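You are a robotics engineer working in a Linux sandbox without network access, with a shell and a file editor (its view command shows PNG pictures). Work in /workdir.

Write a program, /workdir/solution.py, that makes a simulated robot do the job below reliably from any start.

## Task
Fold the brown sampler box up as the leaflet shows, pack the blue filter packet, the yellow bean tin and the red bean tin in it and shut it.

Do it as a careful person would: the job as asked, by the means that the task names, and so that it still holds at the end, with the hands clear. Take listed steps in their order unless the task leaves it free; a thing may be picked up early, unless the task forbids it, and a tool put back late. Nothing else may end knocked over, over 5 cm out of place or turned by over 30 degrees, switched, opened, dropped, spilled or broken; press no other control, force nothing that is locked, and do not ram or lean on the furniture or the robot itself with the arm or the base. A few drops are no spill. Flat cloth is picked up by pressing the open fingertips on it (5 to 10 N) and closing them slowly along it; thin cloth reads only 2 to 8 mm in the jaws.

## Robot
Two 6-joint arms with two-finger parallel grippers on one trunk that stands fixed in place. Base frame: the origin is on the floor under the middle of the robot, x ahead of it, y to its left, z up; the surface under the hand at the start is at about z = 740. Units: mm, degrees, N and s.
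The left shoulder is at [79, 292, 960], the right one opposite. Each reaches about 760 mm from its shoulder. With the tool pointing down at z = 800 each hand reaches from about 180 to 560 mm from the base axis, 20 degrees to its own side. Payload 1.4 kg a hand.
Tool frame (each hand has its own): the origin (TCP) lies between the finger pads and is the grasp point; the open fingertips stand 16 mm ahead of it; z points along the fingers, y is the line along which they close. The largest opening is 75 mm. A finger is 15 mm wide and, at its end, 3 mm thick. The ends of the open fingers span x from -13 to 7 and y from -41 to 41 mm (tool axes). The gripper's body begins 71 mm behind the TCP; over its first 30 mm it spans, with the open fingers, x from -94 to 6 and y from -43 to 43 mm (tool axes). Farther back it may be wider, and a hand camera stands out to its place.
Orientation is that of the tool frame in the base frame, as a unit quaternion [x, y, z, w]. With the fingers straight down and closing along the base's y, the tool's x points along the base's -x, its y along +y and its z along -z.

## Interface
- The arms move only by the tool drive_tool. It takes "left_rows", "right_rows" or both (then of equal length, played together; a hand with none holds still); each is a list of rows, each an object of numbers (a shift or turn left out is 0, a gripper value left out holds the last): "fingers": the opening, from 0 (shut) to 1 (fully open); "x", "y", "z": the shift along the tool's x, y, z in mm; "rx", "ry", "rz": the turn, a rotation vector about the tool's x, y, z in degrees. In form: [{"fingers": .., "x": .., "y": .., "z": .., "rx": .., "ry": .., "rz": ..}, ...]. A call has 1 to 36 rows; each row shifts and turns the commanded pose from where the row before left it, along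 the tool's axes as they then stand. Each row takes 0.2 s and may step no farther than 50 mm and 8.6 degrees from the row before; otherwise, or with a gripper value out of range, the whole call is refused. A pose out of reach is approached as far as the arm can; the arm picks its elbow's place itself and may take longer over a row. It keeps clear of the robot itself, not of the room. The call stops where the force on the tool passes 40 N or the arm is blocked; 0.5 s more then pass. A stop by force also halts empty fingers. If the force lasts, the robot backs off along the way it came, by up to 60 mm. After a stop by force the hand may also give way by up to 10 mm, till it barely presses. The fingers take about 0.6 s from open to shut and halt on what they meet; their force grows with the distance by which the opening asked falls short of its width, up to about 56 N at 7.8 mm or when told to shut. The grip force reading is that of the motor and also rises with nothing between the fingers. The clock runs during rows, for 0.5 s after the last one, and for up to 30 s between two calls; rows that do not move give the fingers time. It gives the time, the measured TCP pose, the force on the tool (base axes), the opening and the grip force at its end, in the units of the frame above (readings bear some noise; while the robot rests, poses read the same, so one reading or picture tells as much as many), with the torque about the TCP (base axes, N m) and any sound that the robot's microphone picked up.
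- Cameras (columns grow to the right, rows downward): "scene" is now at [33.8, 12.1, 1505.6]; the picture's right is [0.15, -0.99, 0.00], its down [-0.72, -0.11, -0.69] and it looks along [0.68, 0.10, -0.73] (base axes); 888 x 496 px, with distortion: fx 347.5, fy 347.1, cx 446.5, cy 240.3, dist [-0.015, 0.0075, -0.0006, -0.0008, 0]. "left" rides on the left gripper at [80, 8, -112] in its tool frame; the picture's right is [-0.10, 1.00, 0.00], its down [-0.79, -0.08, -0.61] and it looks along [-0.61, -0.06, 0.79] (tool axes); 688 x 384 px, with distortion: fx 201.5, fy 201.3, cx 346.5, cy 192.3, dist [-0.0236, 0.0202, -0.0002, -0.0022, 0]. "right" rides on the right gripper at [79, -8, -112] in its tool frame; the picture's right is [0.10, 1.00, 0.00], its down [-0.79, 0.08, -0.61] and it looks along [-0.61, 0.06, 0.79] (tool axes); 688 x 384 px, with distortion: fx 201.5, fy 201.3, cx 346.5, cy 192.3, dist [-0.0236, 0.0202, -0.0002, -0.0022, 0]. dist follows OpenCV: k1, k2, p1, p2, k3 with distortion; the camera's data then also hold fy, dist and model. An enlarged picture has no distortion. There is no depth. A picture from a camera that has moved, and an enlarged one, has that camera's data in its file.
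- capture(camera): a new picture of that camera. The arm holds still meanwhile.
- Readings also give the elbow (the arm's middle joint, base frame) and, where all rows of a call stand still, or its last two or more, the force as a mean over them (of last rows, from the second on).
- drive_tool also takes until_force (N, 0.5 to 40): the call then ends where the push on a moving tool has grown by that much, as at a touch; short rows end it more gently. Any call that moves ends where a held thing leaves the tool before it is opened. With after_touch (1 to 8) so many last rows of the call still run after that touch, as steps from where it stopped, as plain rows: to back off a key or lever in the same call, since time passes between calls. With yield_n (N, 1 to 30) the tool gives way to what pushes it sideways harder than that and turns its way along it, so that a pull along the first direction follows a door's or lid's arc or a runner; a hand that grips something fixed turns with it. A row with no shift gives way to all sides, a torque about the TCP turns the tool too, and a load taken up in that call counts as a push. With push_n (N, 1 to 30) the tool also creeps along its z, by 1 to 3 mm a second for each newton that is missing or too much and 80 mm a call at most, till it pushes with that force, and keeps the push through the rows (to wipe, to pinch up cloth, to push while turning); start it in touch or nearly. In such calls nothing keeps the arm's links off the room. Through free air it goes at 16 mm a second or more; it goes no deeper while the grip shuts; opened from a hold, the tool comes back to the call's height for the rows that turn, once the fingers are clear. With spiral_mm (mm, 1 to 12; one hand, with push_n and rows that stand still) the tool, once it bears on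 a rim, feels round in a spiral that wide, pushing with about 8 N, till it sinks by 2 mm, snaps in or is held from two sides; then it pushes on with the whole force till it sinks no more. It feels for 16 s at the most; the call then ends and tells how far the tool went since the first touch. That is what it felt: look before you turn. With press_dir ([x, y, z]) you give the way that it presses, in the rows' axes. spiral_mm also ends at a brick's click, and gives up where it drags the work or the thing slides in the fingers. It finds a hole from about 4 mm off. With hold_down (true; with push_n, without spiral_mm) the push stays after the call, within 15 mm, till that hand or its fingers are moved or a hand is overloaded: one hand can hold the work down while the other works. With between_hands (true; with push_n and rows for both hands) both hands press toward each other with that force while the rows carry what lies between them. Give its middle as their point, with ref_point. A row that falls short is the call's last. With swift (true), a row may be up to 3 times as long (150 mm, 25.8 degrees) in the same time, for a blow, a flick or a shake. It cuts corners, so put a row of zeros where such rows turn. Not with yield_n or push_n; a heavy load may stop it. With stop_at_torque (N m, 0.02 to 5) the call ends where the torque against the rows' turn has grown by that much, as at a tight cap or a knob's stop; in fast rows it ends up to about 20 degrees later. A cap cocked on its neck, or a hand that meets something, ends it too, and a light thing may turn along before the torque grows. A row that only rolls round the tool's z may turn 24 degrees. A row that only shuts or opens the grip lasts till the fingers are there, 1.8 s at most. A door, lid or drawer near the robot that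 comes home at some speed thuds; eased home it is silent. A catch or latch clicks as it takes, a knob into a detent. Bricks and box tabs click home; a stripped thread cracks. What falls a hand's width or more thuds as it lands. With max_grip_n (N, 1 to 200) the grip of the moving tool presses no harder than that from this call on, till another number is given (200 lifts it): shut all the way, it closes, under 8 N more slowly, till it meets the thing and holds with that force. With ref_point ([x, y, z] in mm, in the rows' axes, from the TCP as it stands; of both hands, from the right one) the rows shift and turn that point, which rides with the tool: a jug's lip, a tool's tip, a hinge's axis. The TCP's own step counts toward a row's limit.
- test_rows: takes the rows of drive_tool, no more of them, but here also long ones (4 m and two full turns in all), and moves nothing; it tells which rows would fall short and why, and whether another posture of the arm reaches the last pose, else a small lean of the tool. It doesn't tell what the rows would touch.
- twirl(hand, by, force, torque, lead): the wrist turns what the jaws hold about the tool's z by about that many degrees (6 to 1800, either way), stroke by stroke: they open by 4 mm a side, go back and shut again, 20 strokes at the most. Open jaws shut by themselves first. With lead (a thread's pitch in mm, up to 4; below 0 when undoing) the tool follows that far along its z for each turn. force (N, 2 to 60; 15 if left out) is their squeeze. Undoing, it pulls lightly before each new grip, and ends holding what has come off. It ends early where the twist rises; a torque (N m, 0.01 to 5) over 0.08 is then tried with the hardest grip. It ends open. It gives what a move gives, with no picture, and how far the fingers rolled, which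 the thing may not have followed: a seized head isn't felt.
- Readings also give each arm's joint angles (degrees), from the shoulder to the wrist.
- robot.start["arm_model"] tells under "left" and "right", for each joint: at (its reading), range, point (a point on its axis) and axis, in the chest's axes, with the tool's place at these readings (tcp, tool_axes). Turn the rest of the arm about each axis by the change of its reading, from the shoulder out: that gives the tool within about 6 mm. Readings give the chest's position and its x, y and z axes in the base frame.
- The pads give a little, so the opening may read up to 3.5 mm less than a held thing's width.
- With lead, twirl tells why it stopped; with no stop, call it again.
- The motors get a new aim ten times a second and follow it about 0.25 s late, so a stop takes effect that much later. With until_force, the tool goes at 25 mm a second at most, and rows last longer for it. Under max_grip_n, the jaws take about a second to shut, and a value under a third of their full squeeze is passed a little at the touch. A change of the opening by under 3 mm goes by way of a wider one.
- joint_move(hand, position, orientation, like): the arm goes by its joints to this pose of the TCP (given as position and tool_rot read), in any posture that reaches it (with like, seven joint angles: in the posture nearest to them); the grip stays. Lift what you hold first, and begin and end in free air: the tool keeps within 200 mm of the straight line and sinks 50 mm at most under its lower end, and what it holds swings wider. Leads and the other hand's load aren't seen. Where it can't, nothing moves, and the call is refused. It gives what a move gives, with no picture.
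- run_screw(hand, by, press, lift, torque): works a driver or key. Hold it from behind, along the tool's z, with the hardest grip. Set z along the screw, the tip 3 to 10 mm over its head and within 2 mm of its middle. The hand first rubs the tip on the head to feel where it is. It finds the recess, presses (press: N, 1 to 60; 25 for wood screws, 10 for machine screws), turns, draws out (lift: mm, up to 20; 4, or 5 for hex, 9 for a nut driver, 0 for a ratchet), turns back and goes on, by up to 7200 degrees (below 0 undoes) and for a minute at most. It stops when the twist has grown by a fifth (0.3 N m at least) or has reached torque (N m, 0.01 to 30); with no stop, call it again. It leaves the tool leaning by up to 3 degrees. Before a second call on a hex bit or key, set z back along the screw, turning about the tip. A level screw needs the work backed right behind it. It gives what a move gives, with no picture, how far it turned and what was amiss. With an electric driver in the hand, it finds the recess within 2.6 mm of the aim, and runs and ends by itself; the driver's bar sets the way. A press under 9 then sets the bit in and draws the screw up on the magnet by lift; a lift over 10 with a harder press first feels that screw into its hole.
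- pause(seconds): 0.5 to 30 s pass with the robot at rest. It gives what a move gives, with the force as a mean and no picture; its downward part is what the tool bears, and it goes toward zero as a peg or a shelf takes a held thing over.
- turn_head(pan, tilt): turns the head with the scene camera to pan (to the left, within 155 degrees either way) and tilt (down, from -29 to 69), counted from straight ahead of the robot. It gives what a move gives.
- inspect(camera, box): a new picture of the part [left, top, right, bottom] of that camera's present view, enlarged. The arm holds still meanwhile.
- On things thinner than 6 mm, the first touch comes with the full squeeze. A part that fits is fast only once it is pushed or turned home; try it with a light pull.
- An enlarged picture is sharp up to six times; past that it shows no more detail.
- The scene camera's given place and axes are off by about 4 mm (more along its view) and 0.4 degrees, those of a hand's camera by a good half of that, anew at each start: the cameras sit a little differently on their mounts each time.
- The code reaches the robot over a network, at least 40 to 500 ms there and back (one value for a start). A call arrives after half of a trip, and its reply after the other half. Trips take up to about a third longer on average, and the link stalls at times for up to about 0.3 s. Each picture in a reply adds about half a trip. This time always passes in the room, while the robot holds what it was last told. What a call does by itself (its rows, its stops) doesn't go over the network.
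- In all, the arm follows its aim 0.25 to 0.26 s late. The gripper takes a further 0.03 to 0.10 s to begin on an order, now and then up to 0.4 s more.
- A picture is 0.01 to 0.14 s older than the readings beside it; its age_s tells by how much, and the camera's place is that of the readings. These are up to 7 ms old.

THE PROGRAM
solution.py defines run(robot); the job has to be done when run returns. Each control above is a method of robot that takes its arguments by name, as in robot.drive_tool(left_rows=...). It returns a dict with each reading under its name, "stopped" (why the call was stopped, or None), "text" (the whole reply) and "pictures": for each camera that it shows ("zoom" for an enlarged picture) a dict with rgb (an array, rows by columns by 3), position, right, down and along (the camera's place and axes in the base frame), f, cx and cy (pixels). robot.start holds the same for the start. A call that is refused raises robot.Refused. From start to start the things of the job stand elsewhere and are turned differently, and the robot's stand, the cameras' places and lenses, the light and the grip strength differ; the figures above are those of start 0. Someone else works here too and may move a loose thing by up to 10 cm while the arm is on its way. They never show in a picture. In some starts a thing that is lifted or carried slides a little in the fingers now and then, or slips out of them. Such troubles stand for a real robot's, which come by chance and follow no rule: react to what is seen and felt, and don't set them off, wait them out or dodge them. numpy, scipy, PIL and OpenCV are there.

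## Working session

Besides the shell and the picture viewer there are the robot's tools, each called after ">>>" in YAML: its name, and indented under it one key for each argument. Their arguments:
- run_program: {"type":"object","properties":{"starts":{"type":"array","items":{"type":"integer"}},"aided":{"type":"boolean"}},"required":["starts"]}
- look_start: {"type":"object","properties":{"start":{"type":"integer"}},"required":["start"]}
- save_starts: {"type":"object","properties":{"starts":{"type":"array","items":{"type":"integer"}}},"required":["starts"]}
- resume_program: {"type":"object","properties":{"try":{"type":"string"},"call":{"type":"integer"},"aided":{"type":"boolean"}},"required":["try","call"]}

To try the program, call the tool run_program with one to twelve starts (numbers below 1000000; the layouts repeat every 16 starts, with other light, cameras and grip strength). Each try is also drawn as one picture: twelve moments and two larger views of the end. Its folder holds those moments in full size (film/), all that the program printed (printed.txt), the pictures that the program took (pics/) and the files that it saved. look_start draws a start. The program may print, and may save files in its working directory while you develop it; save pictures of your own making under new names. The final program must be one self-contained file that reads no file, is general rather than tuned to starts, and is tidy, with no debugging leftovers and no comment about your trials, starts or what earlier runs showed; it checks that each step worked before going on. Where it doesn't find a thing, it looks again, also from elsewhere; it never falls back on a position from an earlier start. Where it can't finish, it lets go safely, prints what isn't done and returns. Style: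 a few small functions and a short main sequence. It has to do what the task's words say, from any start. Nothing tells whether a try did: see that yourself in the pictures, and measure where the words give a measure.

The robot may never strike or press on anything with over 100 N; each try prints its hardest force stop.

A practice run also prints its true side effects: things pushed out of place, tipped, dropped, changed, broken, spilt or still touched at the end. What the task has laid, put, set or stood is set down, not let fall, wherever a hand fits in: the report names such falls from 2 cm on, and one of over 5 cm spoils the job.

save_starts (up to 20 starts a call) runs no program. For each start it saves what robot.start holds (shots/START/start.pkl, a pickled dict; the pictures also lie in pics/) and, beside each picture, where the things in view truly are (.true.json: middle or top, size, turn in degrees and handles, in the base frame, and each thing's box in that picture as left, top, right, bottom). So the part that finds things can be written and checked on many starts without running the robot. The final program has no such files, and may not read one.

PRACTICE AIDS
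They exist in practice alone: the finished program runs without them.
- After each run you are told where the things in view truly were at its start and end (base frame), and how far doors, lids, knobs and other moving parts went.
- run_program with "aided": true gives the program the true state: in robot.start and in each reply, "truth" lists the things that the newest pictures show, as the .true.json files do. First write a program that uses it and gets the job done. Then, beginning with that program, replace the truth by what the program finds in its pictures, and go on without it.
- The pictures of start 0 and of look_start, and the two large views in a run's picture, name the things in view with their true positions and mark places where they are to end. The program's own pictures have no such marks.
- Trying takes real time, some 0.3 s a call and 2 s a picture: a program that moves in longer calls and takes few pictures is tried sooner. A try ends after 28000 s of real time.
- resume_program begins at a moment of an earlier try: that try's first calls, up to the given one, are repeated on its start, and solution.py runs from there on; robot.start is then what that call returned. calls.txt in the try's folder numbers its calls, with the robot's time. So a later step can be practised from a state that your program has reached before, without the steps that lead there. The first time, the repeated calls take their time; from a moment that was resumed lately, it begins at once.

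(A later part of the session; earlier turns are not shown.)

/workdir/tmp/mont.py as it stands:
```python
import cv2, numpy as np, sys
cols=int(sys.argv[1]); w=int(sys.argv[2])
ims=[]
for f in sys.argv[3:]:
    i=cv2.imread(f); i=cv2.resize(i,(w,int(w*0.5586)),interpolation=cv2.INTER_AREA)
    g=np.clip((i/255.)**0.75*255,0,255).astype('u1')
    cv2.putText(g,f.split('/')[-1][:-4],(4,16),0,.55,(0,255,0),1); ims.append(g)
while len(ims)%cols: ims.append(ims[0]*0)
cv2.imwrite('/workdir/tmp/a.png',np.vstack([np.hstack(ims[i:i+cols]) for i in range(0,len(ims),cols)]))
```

View /workdir/tmp/ends069.png

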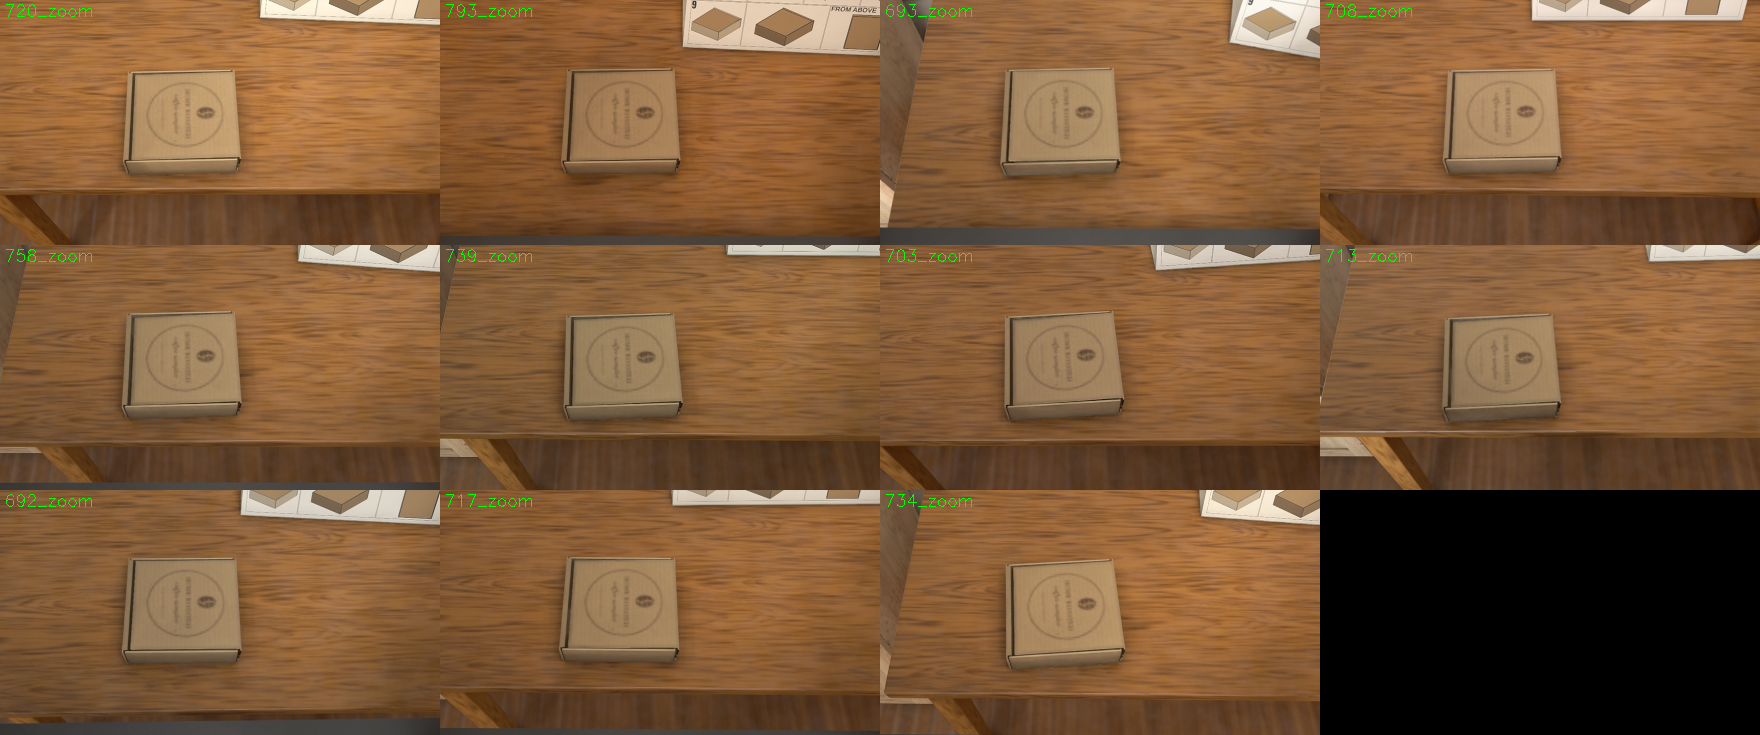

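View /workdir/runs/069_start182/film.png

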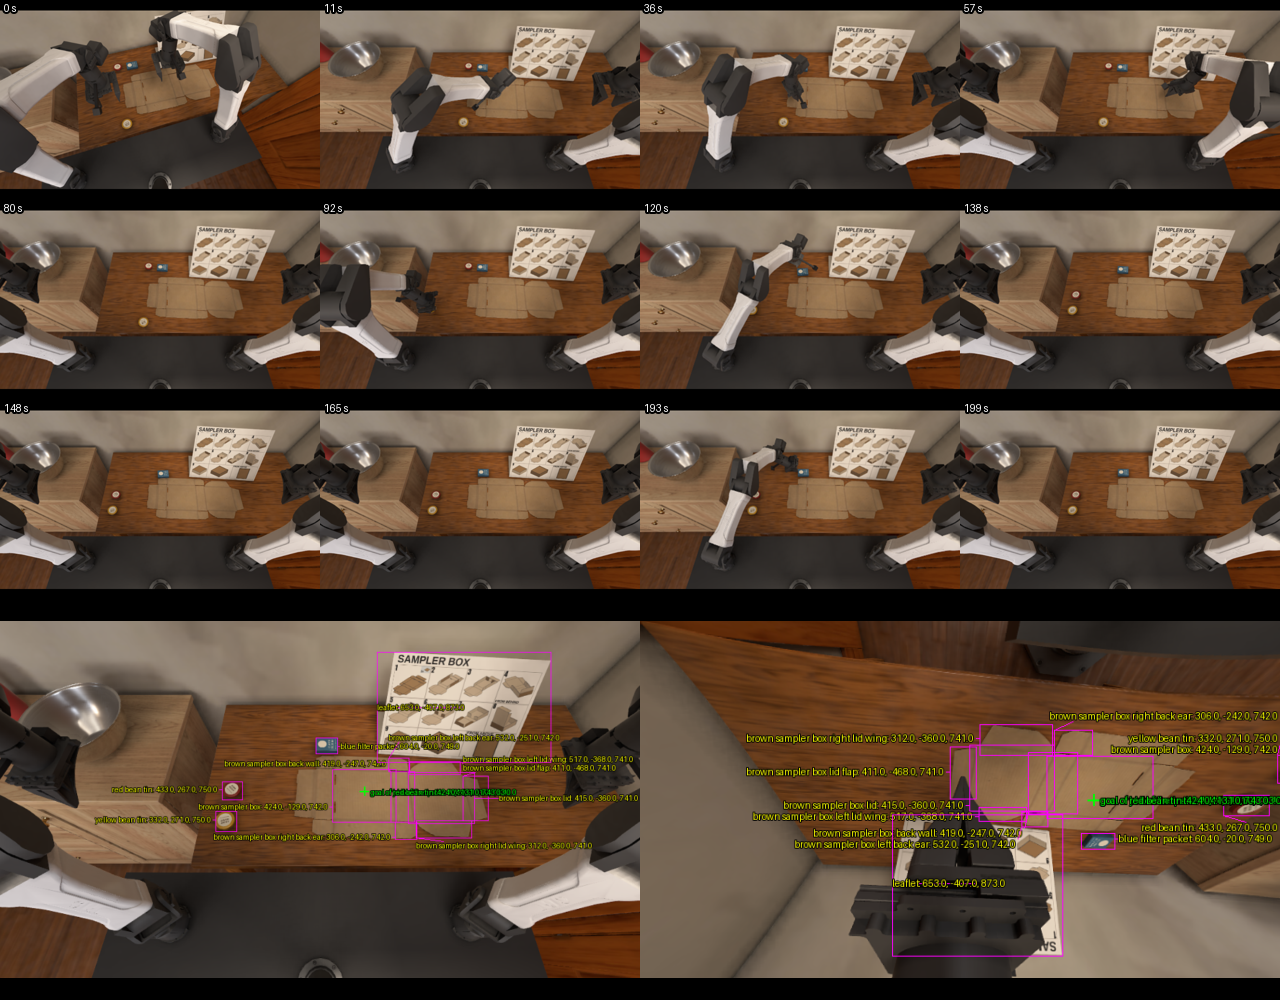

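```bash
cd /workdir && tail -85 runs/069_start182/calls.txt | cut -c1-110; ls runs/069_start182/pics | grep png | sort -V | tail -40 | tr '\n' ' '
```

```text
64 86.5 s drive_tool
65 88.5 s drive_tool
66 89.6 s drive_tool
67 92.4 s drive_tool
68 93.8 s drive_tool
69 95.8 s drive_tool
70 96.0 s capture
71 97.9 s joint_move
72 99.4 s drive_tool
73 99.5 s capture
74 100.8 s drive_tool
75 100.9 s capture
76 102.7 s drive_tool
77 104.7 s drive_tool
78 105.9 s drive_tool
79 109.6 s drive_tool
80 111.0 s drive_tool
81 113.0 s drive_tool
82 113.2 s capture
83 115.6 s joint_move
84 119.6 s drive_tool
85 120.7 s drive_tool
86 122.3 s joint_move
87 122.4 s capture
88 124.2 s joint_move
89 125.0 s drive_tool
90 125.1 s capture
91 126.7 s drive_tool
92 126.8 s capture
93 128.8 s drive_tool
94 133.1 s drive_tool
95 134.3 s drive_tool
96 136.1 s drive_tool
97 136.9 s drive_tool
98 138.4 s joint_move
99 138.5 s capture
100 138.8 s inspect
101 139.1 s capture
102 140.9 s joint_move
103 144.9 s drive_tool
104 146.0 s drive_tool
105 147.6 s joint_move
106 147.7 s capture
107 149.5 s joint_move
108 150.8 s drive_tool
109 150.9 s capture
110 152.3 s drive_tool
111 152.5 s capture
112 154.4 s drive_tool
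113 158.9 s drive_tool
114 159.9 s drive_tool
115 161.7 s drive_tool
116 162.5 s drive_tool
117 164.0 s joint_move
118 164.1 s capture
119 164.5 s inspect
120 164.7 s capture
121 166.5 s joint_move
122 167.8 s drive_tool
123 168.0 s capture
124 169.3 s drive_tool
125 169.5 s capture
126 171.5 s drive_tool
127 175.7 s drive_tool
128 177.1 s drive_tool
129 178.9 s drive_tool
130 179.8 s drive_tool
131 181.2 s joint_move
132 181.3 s capture
133 181.7 s inspect
134 181.9 s capture
135 183.7 s joint_move
136 185.0 s drive_tool
137 185.1 s capture
138 186.5 s drive_tool
139 186.6 s capture
140 188.6 s drive_tool
141 192.8 s drive_tool
142 194.0 s drive_tool
143 195.8 s drive_tool
144 196.7 s drive_tool
145 198.2 s joint_move
146 198.3 s capture
147 198.7 s inspect
148 199.0 s capture
044_right.png 046_right.png 049_right.png 051_right.png 053_right.png 056_right.png 058_right.png 061_right.png 063_right.png 065_right.png 068_zoom.png 069_scene.png 072_left.png 074_left.png 083_left.png 087_left.png 089_left.png 098_left.png 104_scene.png 107_left.png 109_left.png 117_scene.png 118_zoom.png 119_scene.png 125_scene.png 128_left.png 130_left.png 138_scene.png 139_zoom.png 140_scene.png 143_left.png 145_left.png 153_scene.png 154_zoom.png 155_scene.png 158_left.png 160_left.png 168_scene.png 169_zoom.png 170_scene.png 
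```

```bash
cd /workdir && d=runs/069_start182/pics; python3 tmp/mont.py 3 600 $d/107_left.png $d/109_left.png $d/118_zoom.png $d/158_left.png $d/160_left.png $d/169_zoom.png; ls runs/069_start182; cat $d/160_left.json | head -c 700; echo; sed -n '/def learn_arm/,$p' src/b_scene.py; cat tmp/recal2.py
```

```text
calls.txt
film
film.png
pics
printed.txt
solution.py
{"position": [608.6, 154.8, 813.2], "right": [0.9717, -0.0605, 0.2284], "down": [-0.2314, -0.0494, 0.9717], "along": [-0.0475, -0.9969, -0.062], "f": 201.5, "cx": 346.5, "cy": 192.3, "fy": 201.3, "dist": [-0.0236, 0.0202, -0.0002, -0.0022, 0], "model": "radial", "age_s": 0.036}
    def learn_arm(self, hand):
        """Find out how far an arm is from where its motors read, by looking at the blank from many sides."""
        def picture_from(pose):
            with suppress(Trouble):
                self.bot.go(**{hand: aim(pose, width=0)}, step=40)
            return self.bot.call("capture", camera=hand)["pictures"][hand]

        arm = self.bot.arms[hand]
        poses = viewpoints(arm, (self.box[:3, 3] + self.home[:3, 3]) / 2, self.far - 110)
        for _ in range(3):
            self.card_tones[hand] = calibrate(arm, [picture_from(pose) for pose in islice(poses, 12)], self.box)
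            self.bot.go(**{hand: REST[hand]}, step=40)
            if self.locate() < 5 and self.card_tones[hand] is not None:
                return
        raise GiveUp(f"calibrating the {hand} arm")

    def expect(self, angles):
        """Note that these panels are being worked on, and the angles that they should come to."""
        self.angles, self.touched = self.angles | angles, list(angles)

    def locate(self):
        """Follow the box while the hands are at it; gives how far it has moved, as far as that shows."""
        last = self.box
        quality, box, _ = track(self.close_view(), last, self.angles | unknown(self.touched), [], 120, 6)
        if quality > 0.35:
            self.box = box
        return apart(last, self.box)[0]

    def read_box(self, reach=30, turn=6):
        """Read the box's pose and the angles of the touched panels; tells whether the box showed."""
        quality, box, angles = track(self.close_view(), self.box, self.angles, self.touched, reach, turn)
        if quality > 0.33:
            self.box, self.angles, self.touched = box, angles, []
        return quality > 0.33

    def find_box(self, sight):
        turns = range(-60, 61, 4)
        self.box = sight.find_box(self.box, self.angles | unknown(self.touched), 240, turns)[1]
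        return self.read_box()

    def look(self):
        """Take the free hands out of the way, and see what has become of the box."""
        for hand in ("right", "left"):
            if not self.bot.arms[hand].holding:
                self.bot.park(hand)
        if not self.read_box():
            self.bot.back_off()
            self.search("the box", self.find_box)

    def look_again(self):
        """Search afresh for the box and for the goods that are not yet in it."""
        self.search("the box", self.find_box)
        if not all(map(self.in_box, self.goods.values())):
            self.find_goods()

    def find_good(self, sight, name, place, reach):
        if "tin" in name:
            match, place = sight.find_tin(name, place, reach)
        else:
            panels = panel_corners(panel_poses(self.box, self.angles))
            match, place = sight.find_packet(panels[panels[..., 2].max(1) > TABLE + 20], place, reach)
        if match > 0.15:
            self.goods[name] = np.r_[place[:2, 3], yaw_of(place)]
        return match > 0.15

    def find_goods(self):
        def find(sight):
            missing[:] = [name for name in missing if not self.find_good(sight, name, on_table(480, 200), 330)]
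            return not missing

        missing = list(GOODS)
        self.search("the goods", find)

    def look_at_good(self, name):
        """See where a good is with the left hand's camera, which is over it."""
        picture = self.bot.call("capture", camera="left")["pictures"]["left"]
        sight = Sight(picture, raised(hand_camera(self.bot.arms["left"], picture), 3), self.card_tones["left"])
        place = raised(on_table(*self.goods[name][:2]), CARD * self.in_box(self.goods[name]))
        if not self.find_good(sight, name, place, 90):
            raise Trouble(f"the {name} is not under the hand")

import sys,pickle,json,glob,numpy as np
from PIL import Image
sys.path.insert(0,'.')
import solution_clean_065 as S
from solution_clean_065 import *
np.set_printoptions(precision=1,suppress=True,linewidth=200)
def load(f):
    p=json.load(open(f[:-3]+'json'));p['rgb']=np.array(Image.open(f).convert('RGB'));return p
def replay(run,n,verbose=True):
    d=f'runs/{run}_start{n}/pics/'
    fs=[f for f in sorted(glob.glob(d+'*.png')) if '/000_' not in f]
    start=pickle.load(open(f'shots/{n}/start.pkl','rb'))
    class R: pass
    r=R();r.start=start
    bot=Bot(r);bot.go=lambda **k:None
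    def call(control,**k):
        if control=='turn_head': return
        f=fs.pop(0);return dict(pictures={('zoom' if control=='inspect' else k['camera']):load(f)})
    bot.call=call
    ls=least_squares
    def spy(f,x,**k):
        o=ls(f,x,**k);m=o.fun[:-15].reshape(-1,6)
        if verbose: print(len(m),norm(m[:,:3],axis=1),norm(m[:,3:],axis=1),o.x)
        return o
    S.least_squares=spy
    sc=Scene(bot);print(sc.box[:3,3],yaw_of(sc.box),untwist(sc.lens),sc.near,sc.far,sc.home[:3,3])
    return bot,sc,d
if __name__=='__main__':
    bot,sc,d=replay('065',167)
    ang=FLAT|{'near wall':94,'far wall':85,'near front ear':-40,'near back ear':-40,'far back ear':-35,'far front ear':65,'inner wall':16,'wall top':4}
    box=sc.home
    for k in (310,330,343,356,369,382,395):
        s=sc.head_sight(load(d+'%d_zoom.png'%k))
        q,box,ang=track(s,box,ang,['near wall','far wall','far front ear','far back ear','inner wall'],40,6)
        print(k,'%.2f'%q,box[:2,3],'%.1f'%yaw_of(box),{a:round(float(b)) for a,b in ang.items() if abs(b)>1})
    wide=load(d+'224_scene.png');s=sc.head_sight(wide)
    im=cv2.imread('runs/065_start167/film/10_606s.png');K=5
    im=cv2.resize(im,None,fx=K,fy=K,interpolation=cv2.INTER_CUBIC)
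    def px(P): return ((project(wide,apply(s.from_base,P))+.5)*640/888+[0,(400-640/888*496)/2])*K
    for poly in panel_corners(panel_poses(box,ang)): cv2.polylines(im,[px(poly).astype('i4')],True,(0,255,0),1)
    sc.box=box
    A=at_ear(sc,EARS['far front ear'],147,None,32,2.3,66);T=shifted(A.pose,box[:3,:3]@[7,-5,1.5])
    for y in(-8.5,8.5): cv2.polylines(im,[px(apply(T,[[-13,y,16],[7,y,16],[7,y,-20]])).astype('i4')],False,(0,0,255),2)
    cv2.circle(im,tuple(px(apply(T,CAMERA)).astype(int).tolist()),10,(255,0,0),2)
    cv2.imwrite('tmp/a.png',im[400:1400,1200:2500])
```

View /workdir/tmp/a.png

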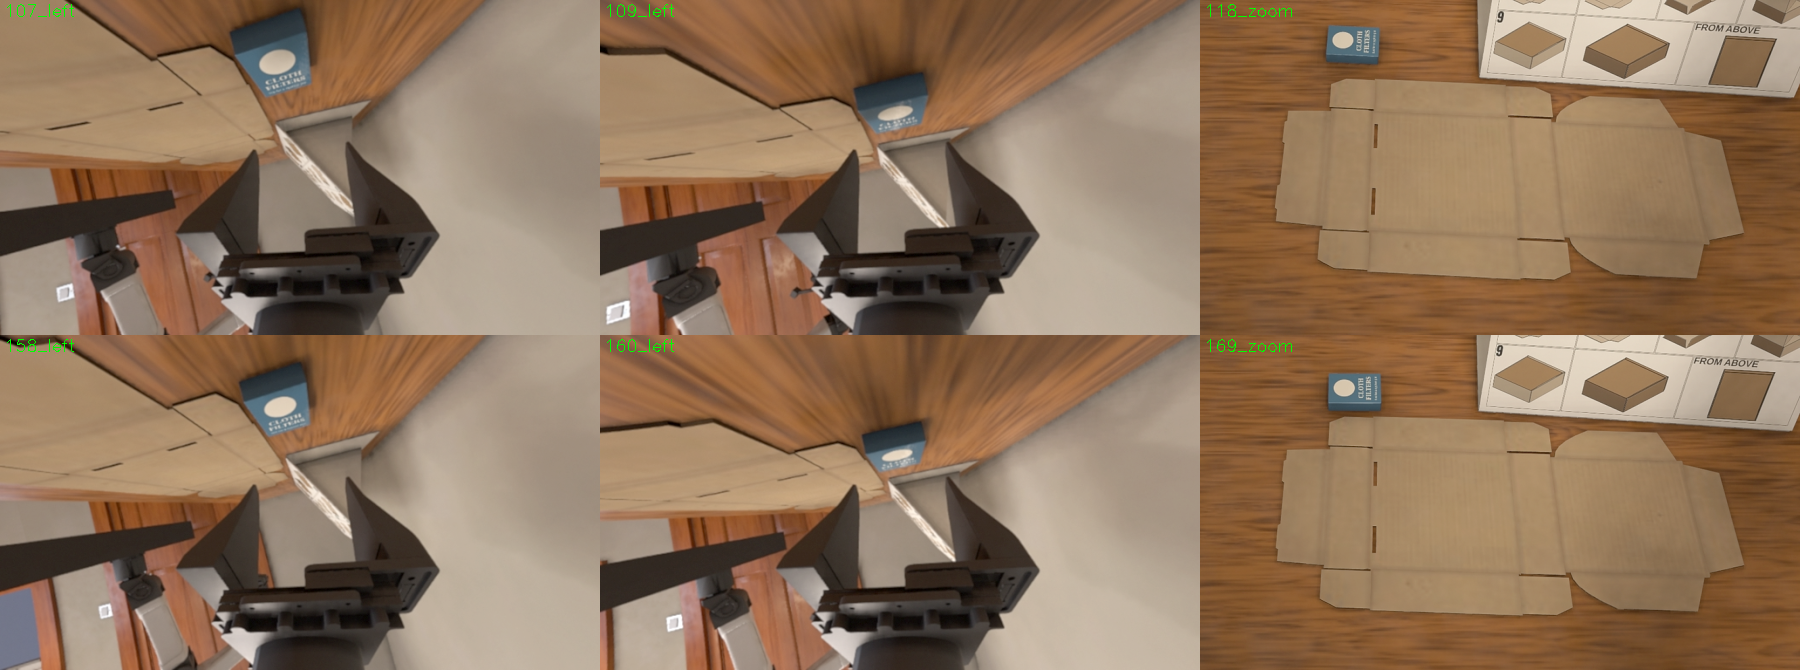

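```bash
cd /workdir && grep -A22 "STEP setting the blue" runs/068_start6/log.txt | cut -c1-140 | head -50; sed -n 1,60p src/b_scene.py
```

```text
82 STEP setting the blue filter packet aside 0 t 130 real 197 cpu 12
84    .draw_nearer:13 l tip [198.2 145.2  62.7] e [ 0.8  0.4 -4.3] 1.6 F [ 0  0 -2] w 0.1 g 37.0
85    .park:3 l tip [199.7 145.3 108.7] e [ 2.3  0.5 -1.3] 3.3 F [ 8 -3 -1] w 0.1 g 36.4
87   GOOD blu True 330 [635. -19.  -0.] err [ 3.2 -0.6] -2 z 749
87   GOOD yel True 330 [319. 272.   0.] err [ 2.2 -0.6] 0 z 750
87   GOOD red True 330 [417. 267.   0.] err [ 2.2 -0.6] -0 z 750
87 STEP setting the blue filter packet aside 1 t 139 real 206 cpu 12
89    .draw_nearer:13 l tip [175.5 140.7  64.4] e [-1.8  0.2 -2.6] 1.7 F [ 1  0 -1] w 0.1 g 36.4
90    .park:3 l tip [178.3 140.9 109.8] e [ 0.9  0.5 -0.2] 4.0 F [ 7 -2  0] w 0.1 g 36.8
92   GOOD blu True 330 [605. -23.  11.] err [ 2.2 -0.6] 0 z 749
92   GOOD yel True 330 [319. 272.   0.] err [ 2.2 -0.6] 0 z 750
92   GOOD red True 330 [417. 267.   0.] err [ 2.2 -0.6] -0 z 750
92 STEP setting the blue filter packet aside 2 t 149 real 215 cpu 13
94    .pick:9 l tip [164.2 117.4  77.4] e [ 0.4 -0.1  1.4] 2.3 F [-3  2  1] w 75.1 g 0.0
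95   GOOD blu True 90 [600. -12.  12.] err [-2.8 10.4] 1 z 749
96    .pick:9 l tip [153.4 128.2  32.2] e [-4.7  0.  -3.8] 0.7 F [-5  1 -1] w 75.1 g 0.1
97   GOOD blu True 90 [599.  -7.  12.] err [-3.8 15.4] 1 z 749
98    .pick:17 l tip [156.1 133.6   7. ] e [-0.7  0.5  1. ] 0.3 F [-3  1  0] w 75.1 g 0.0
99    .pick:18 l tip [156.1 133.2   5.3] e [-0.7  0.2 -0.7] 0.2 F [-5  2  0] w 50.8 g 17.2
100    .pick:19 l tip [155.3 133.3  32.3] e [-1.4  0.2 -3.7] 0.3 F [-3  2 -1] w 50.8 g 16.6
101    .put:4 l tip [ 48.9 413.2  33.5] e [-0.4  4.6 -2.5] 0.7 F [ 0  0 -1] w 50.8 g 16.8
102    .put:6 l tip [ 49.2 411.8   7.2] e [-0.1  3.2  0.2] 0.6 F [-1  0  2] w 50.8 g 17.2
103    .release:3 l tip [ 49.7 410.1  82.4] e [ 0.4  1.6 -3.6] 0.6 F [ 1 -1 -1] w 62.2 g 0.1
104   GOOD blu True 90 [510. 272.  11.] err [-2.8 11.4] -1 z 749
104 STEP placing the blank 0 t 168 real 234 cpu 13
104 STEP lifting the near wall 0 t 168 real 234 cpu 13
104   STANCE 1 0 14
105    .park:3 l tip [ 49.4 410.5 107.4] e [ 0.1  1.9 -2.6] 0.6 F [-1 -1 -2] w 62.2 g 0.1
108   LOC q 0.85 moved 6.9 err [-0.5  0.7  0.2]
109    .pinch:12 r tip [-109.2  -53.2    9.3] e [-0.1  1.8  0.9] 0.3 F [0 0 2] w 75.2 g 0.1
110    .pinch:13 r tip [-109.1  -54.8   -0.4] e [-0.1  0.2  1.2] 0.3 F [-2  0  4] w 75.1 g 0.0
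111    .pinch:13 r tip [-108.9  -54.6   -0.1] e [0.1 0.4 3.4] 0.3 F [-5  0 11] w 74.9 g 0.1
112    .pinch:13 r tip [-108.2  -52.4    0.3] e [0.8 2.6 0.5] 0.5 F [ 1  1 21] w 74.9 g 0.0
113    .pinch:14 r tip [-109.   -52.7    0.2] e [0.  2.3 0.3] 0.4 F [-2  1 22] w 67.9 g 8.9
114    .pinch:18 r tip [-99.1 -53.9  12.8] e [ 3.4  1.1 -5.8] 1.0 F [-2 -1 14] w 52.7 g 0.0
# ---------------------------------------------------------------- calibrating the arms on the blank

ERROR_SPREAD = np.array([1, 1.5, 1.5, 3, 2, 2, 20, 20, 15, 2.3, 2.3, 2.3, 0.25, 0.25, 0.25])


def hand_camera(arm, picture, error=None):
    """Where a hand's camera really was."""
    error = arm.error if error is None else error
    return arm.true_pose(camera_pose(picture) @ inv(arm.mount), error=error) @ twist(error[9:]) @ arm.mount


def viewpoints(arm, middle, far):
    """Varied poses in free air over the table, short of `far`."""
    chance = np.random.default_rng(1)
    for _ in range(5000):
        point = middle + [-50, 10 + 60 * arm.side, 120] + chance.uniform(-1, 1, 3) * [80, 100, 50]
        heading = np.degrees(np.arctan2(*(point - arm.base)[1::-1]))
        pitch, swing, roll = chance.uniform([-40, -45, -100], [10, 45, 100])
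        pose = pose_of(rz(heading) @ ry(pitch) @ rx(swing) @ ry(180) @ rz(roll), point)
        if arm.room(pose) > 10 and apply(pose, [WRIST, CAMERA])[:, 0].max() < far and apart(pose, arm.sent)[1] < 110:
            yield pose


def calibrate(arm, pictures, box):
    """Fit the arm's errors to its camera's pictures of the flat blank; gives the card's tone there, or None."""
    def misses(error):
        return np.r_[np.ravel([untwist(arm.mount @ inv(camera) @ hand_camera(arm, picture, error) @ inv(arm.mount))
                               * [1, 1, 1, 5, 5, 5] / 0.8 for picture, camera in views]), error / ERROR_SPREAD]

    for reach in (60, 21, 6):
        tone = np.median([Sight(picture, hand_camera(arm, picture), 0).tone_of_blank(box) for picture in pictures])
        views = []
        for picture in pictures:
            sight = Sight(picture, hand_camera(arm, picture), tone)
            _, found = sight.find_box(box, FLAT, reach, np.arange(-4, 5) * reach / 24)
            found, _ = sight.snap(lambda values: (found @ twist(values), FLAT), [30, 30, 30, 5, 5, 5],
                                  np.geomspace(reach / 4 + 3, 2, 5))
            if sight.support > 0.5:
                views.append((picture, box @ inv(sight.from_base @ found)))
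        arm.error = least_squares(misses, arm.error, loss="soft_l1", f_scale=2, max_nfev=12).x
    shifts = norm(misses(arm.error)[:-15].reshape(-1, 6)[:, :3], axis=1)
    return tone if (shifts < 5).sum() >= 6 else None


# ---------------------------------------------------------------- what is known of the scene

HEAD_TURNS = ((0, 62), (20, 56), (-20, 56), (0, 69), (40, 62))


class Scene:
    """Where the box and the goods are and how far the box is folded, going by the cameras."""

    def __init__(self, bot):
        self.bot, self.head, self.wide = bot, None, None
        self.lens, self.card_tones = np.eye(4), {"scene": 0}  # the head camera's error; each camera's tone of card
        self.box, self.angles, self.goods = None, dict(FLAT), {}
        self.touched = []  # the panels that may have moved since the last look
        bot.go(**REST, step=40)
        self.search("the blank", self.find_blank)
        self.near, self.far, left = self.free_table(self.wide_view())
```

```bash
cd /workdir && cmp solution.py solution_clean_069.py && echo same && wc -l solution.py src/*.py && grep -n "^def \|^class " src/c_steps.py
```

```text
same
  1765 solution.py
   406 src/a_arm.py
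   109 src/b_model.py
   214 src/b_scene.py
   201 src/b_sight.py
    96 src/b_truth.py
   831 src/c_steps.py
    69 src/z_debug.py
    40 src/z_hooks.py
  3731 total
10:def crease(box, flap):
15:def along(distance, angle):
20:def astride(frame, facing, point, roll=0, offset=0, depth=0, lean=0):
29:def hover(bot, scene, hand, pose, height):
37:def press_on(bot, scene, hand, pose, press, corner=TIP):
49:def hold(bot, scene, hand, spot, tilt):
58:def hold_front(bot, scene):
73:def slide(bot, scene, hand, place):
80:def stands_at(scene, place):
85:def move_over(bot, scene):
96:def has_strayed(bot, scene):
103:def in_place(action):
115:def best_facing(arm, poses):
120:def stance(arm, frame):
131:def rolling(flap, edge, width, most):
141:def pinch(bot, scene, name, flap, tilts):
168:def loosen(bot, scene, name, flap, angle=23):
175:def clamp(bot, scene, name, flap, facing):
204:def bring_home(bot, scene):
225:def overbend(bot, scene, flap, facing, spot, most, press, dwell):
245:def fold_wall(bot, scene, name, spot, most, press):
257:def fold_flap(bot, scene, name, facing, spot, most, dwell):
279:def at_ear(scene, ear, angle, width=None, z=25, force=0, radius=50):
289:def turn_ear(bot, scene, name, insets):
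320:def jaws(frame, point, tilt, width, finger, force=(0, 0)):
326:def over_front(scene, offset, tilt):
331:def under_front(frame, radius, angle, width):
336:def on_inner_wall(scene, offset, *stations):
354:def raise_front(bot, scene, offset):
366:def start_top(bot, scene, offset):
373:def bend_top(bot, scene, offset):
383:def raise_front_again(bot, scene, offset):
393:def catch_inner_wall(bot, scene, offset, top, inner):
400:def level_top(bot, scene, offset):
421:def latch_front(bot, scene, offset):
445:def roll_front(bot, scene):
470:def press_front(bot, scene):
478:def lock_front(bot, scene):
486:def front_stands(scene):
495:def lid_frame(back, lid):
501:def lift_lid(bot, scene):
522:def behind_lid(scene, back, lid, gap=0, press=0):
532:def push_lid(bot, scene, to):
547:def raise_back(bot, scene):
557:def on_flap(scene, shift, lid, flap):
564:def lead_flap(bot, scene, shift):
578:def tuck_lid(bot, scene):
593:def press_lid(bot, scene, angle, press):
603:def shut_lid(bot, scene):
612:def lid_bend(scene):
616:def lid_shut(scene):
626:def grip_on(lean, tilt=0, offset=0):
635:def all_grips(name):
641:def room_at(bot, scene, name, pose):
649:def best_grasp(bot, scene, name, grips):
660:def draw_nearer(bot, scene, name):
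678:def pick(bot, scene, name, grips):
703:def check_held(bot, name):
709:def put(bot, scene, name, place, grip):
721:def is_aside(bot, scene, name):
725:def set_aside(bot, scene, name):
739:def is_packed(scene, name):
745:def pack(bot, scene, name):
760:def repeat(bot, scene, what, done, action, *arguments, tries=4):
774:def fold(bot, scene, name, least, action, *arguments):
780:def fold_ear(bot, scene, name, least):
785:def make_room(bot, scene):
791:def fold_tray(bot, scene):
802:def fold_lid(bot, scene):
811:def pack_and_shut(bot, scene):
821:def run(robot):
```

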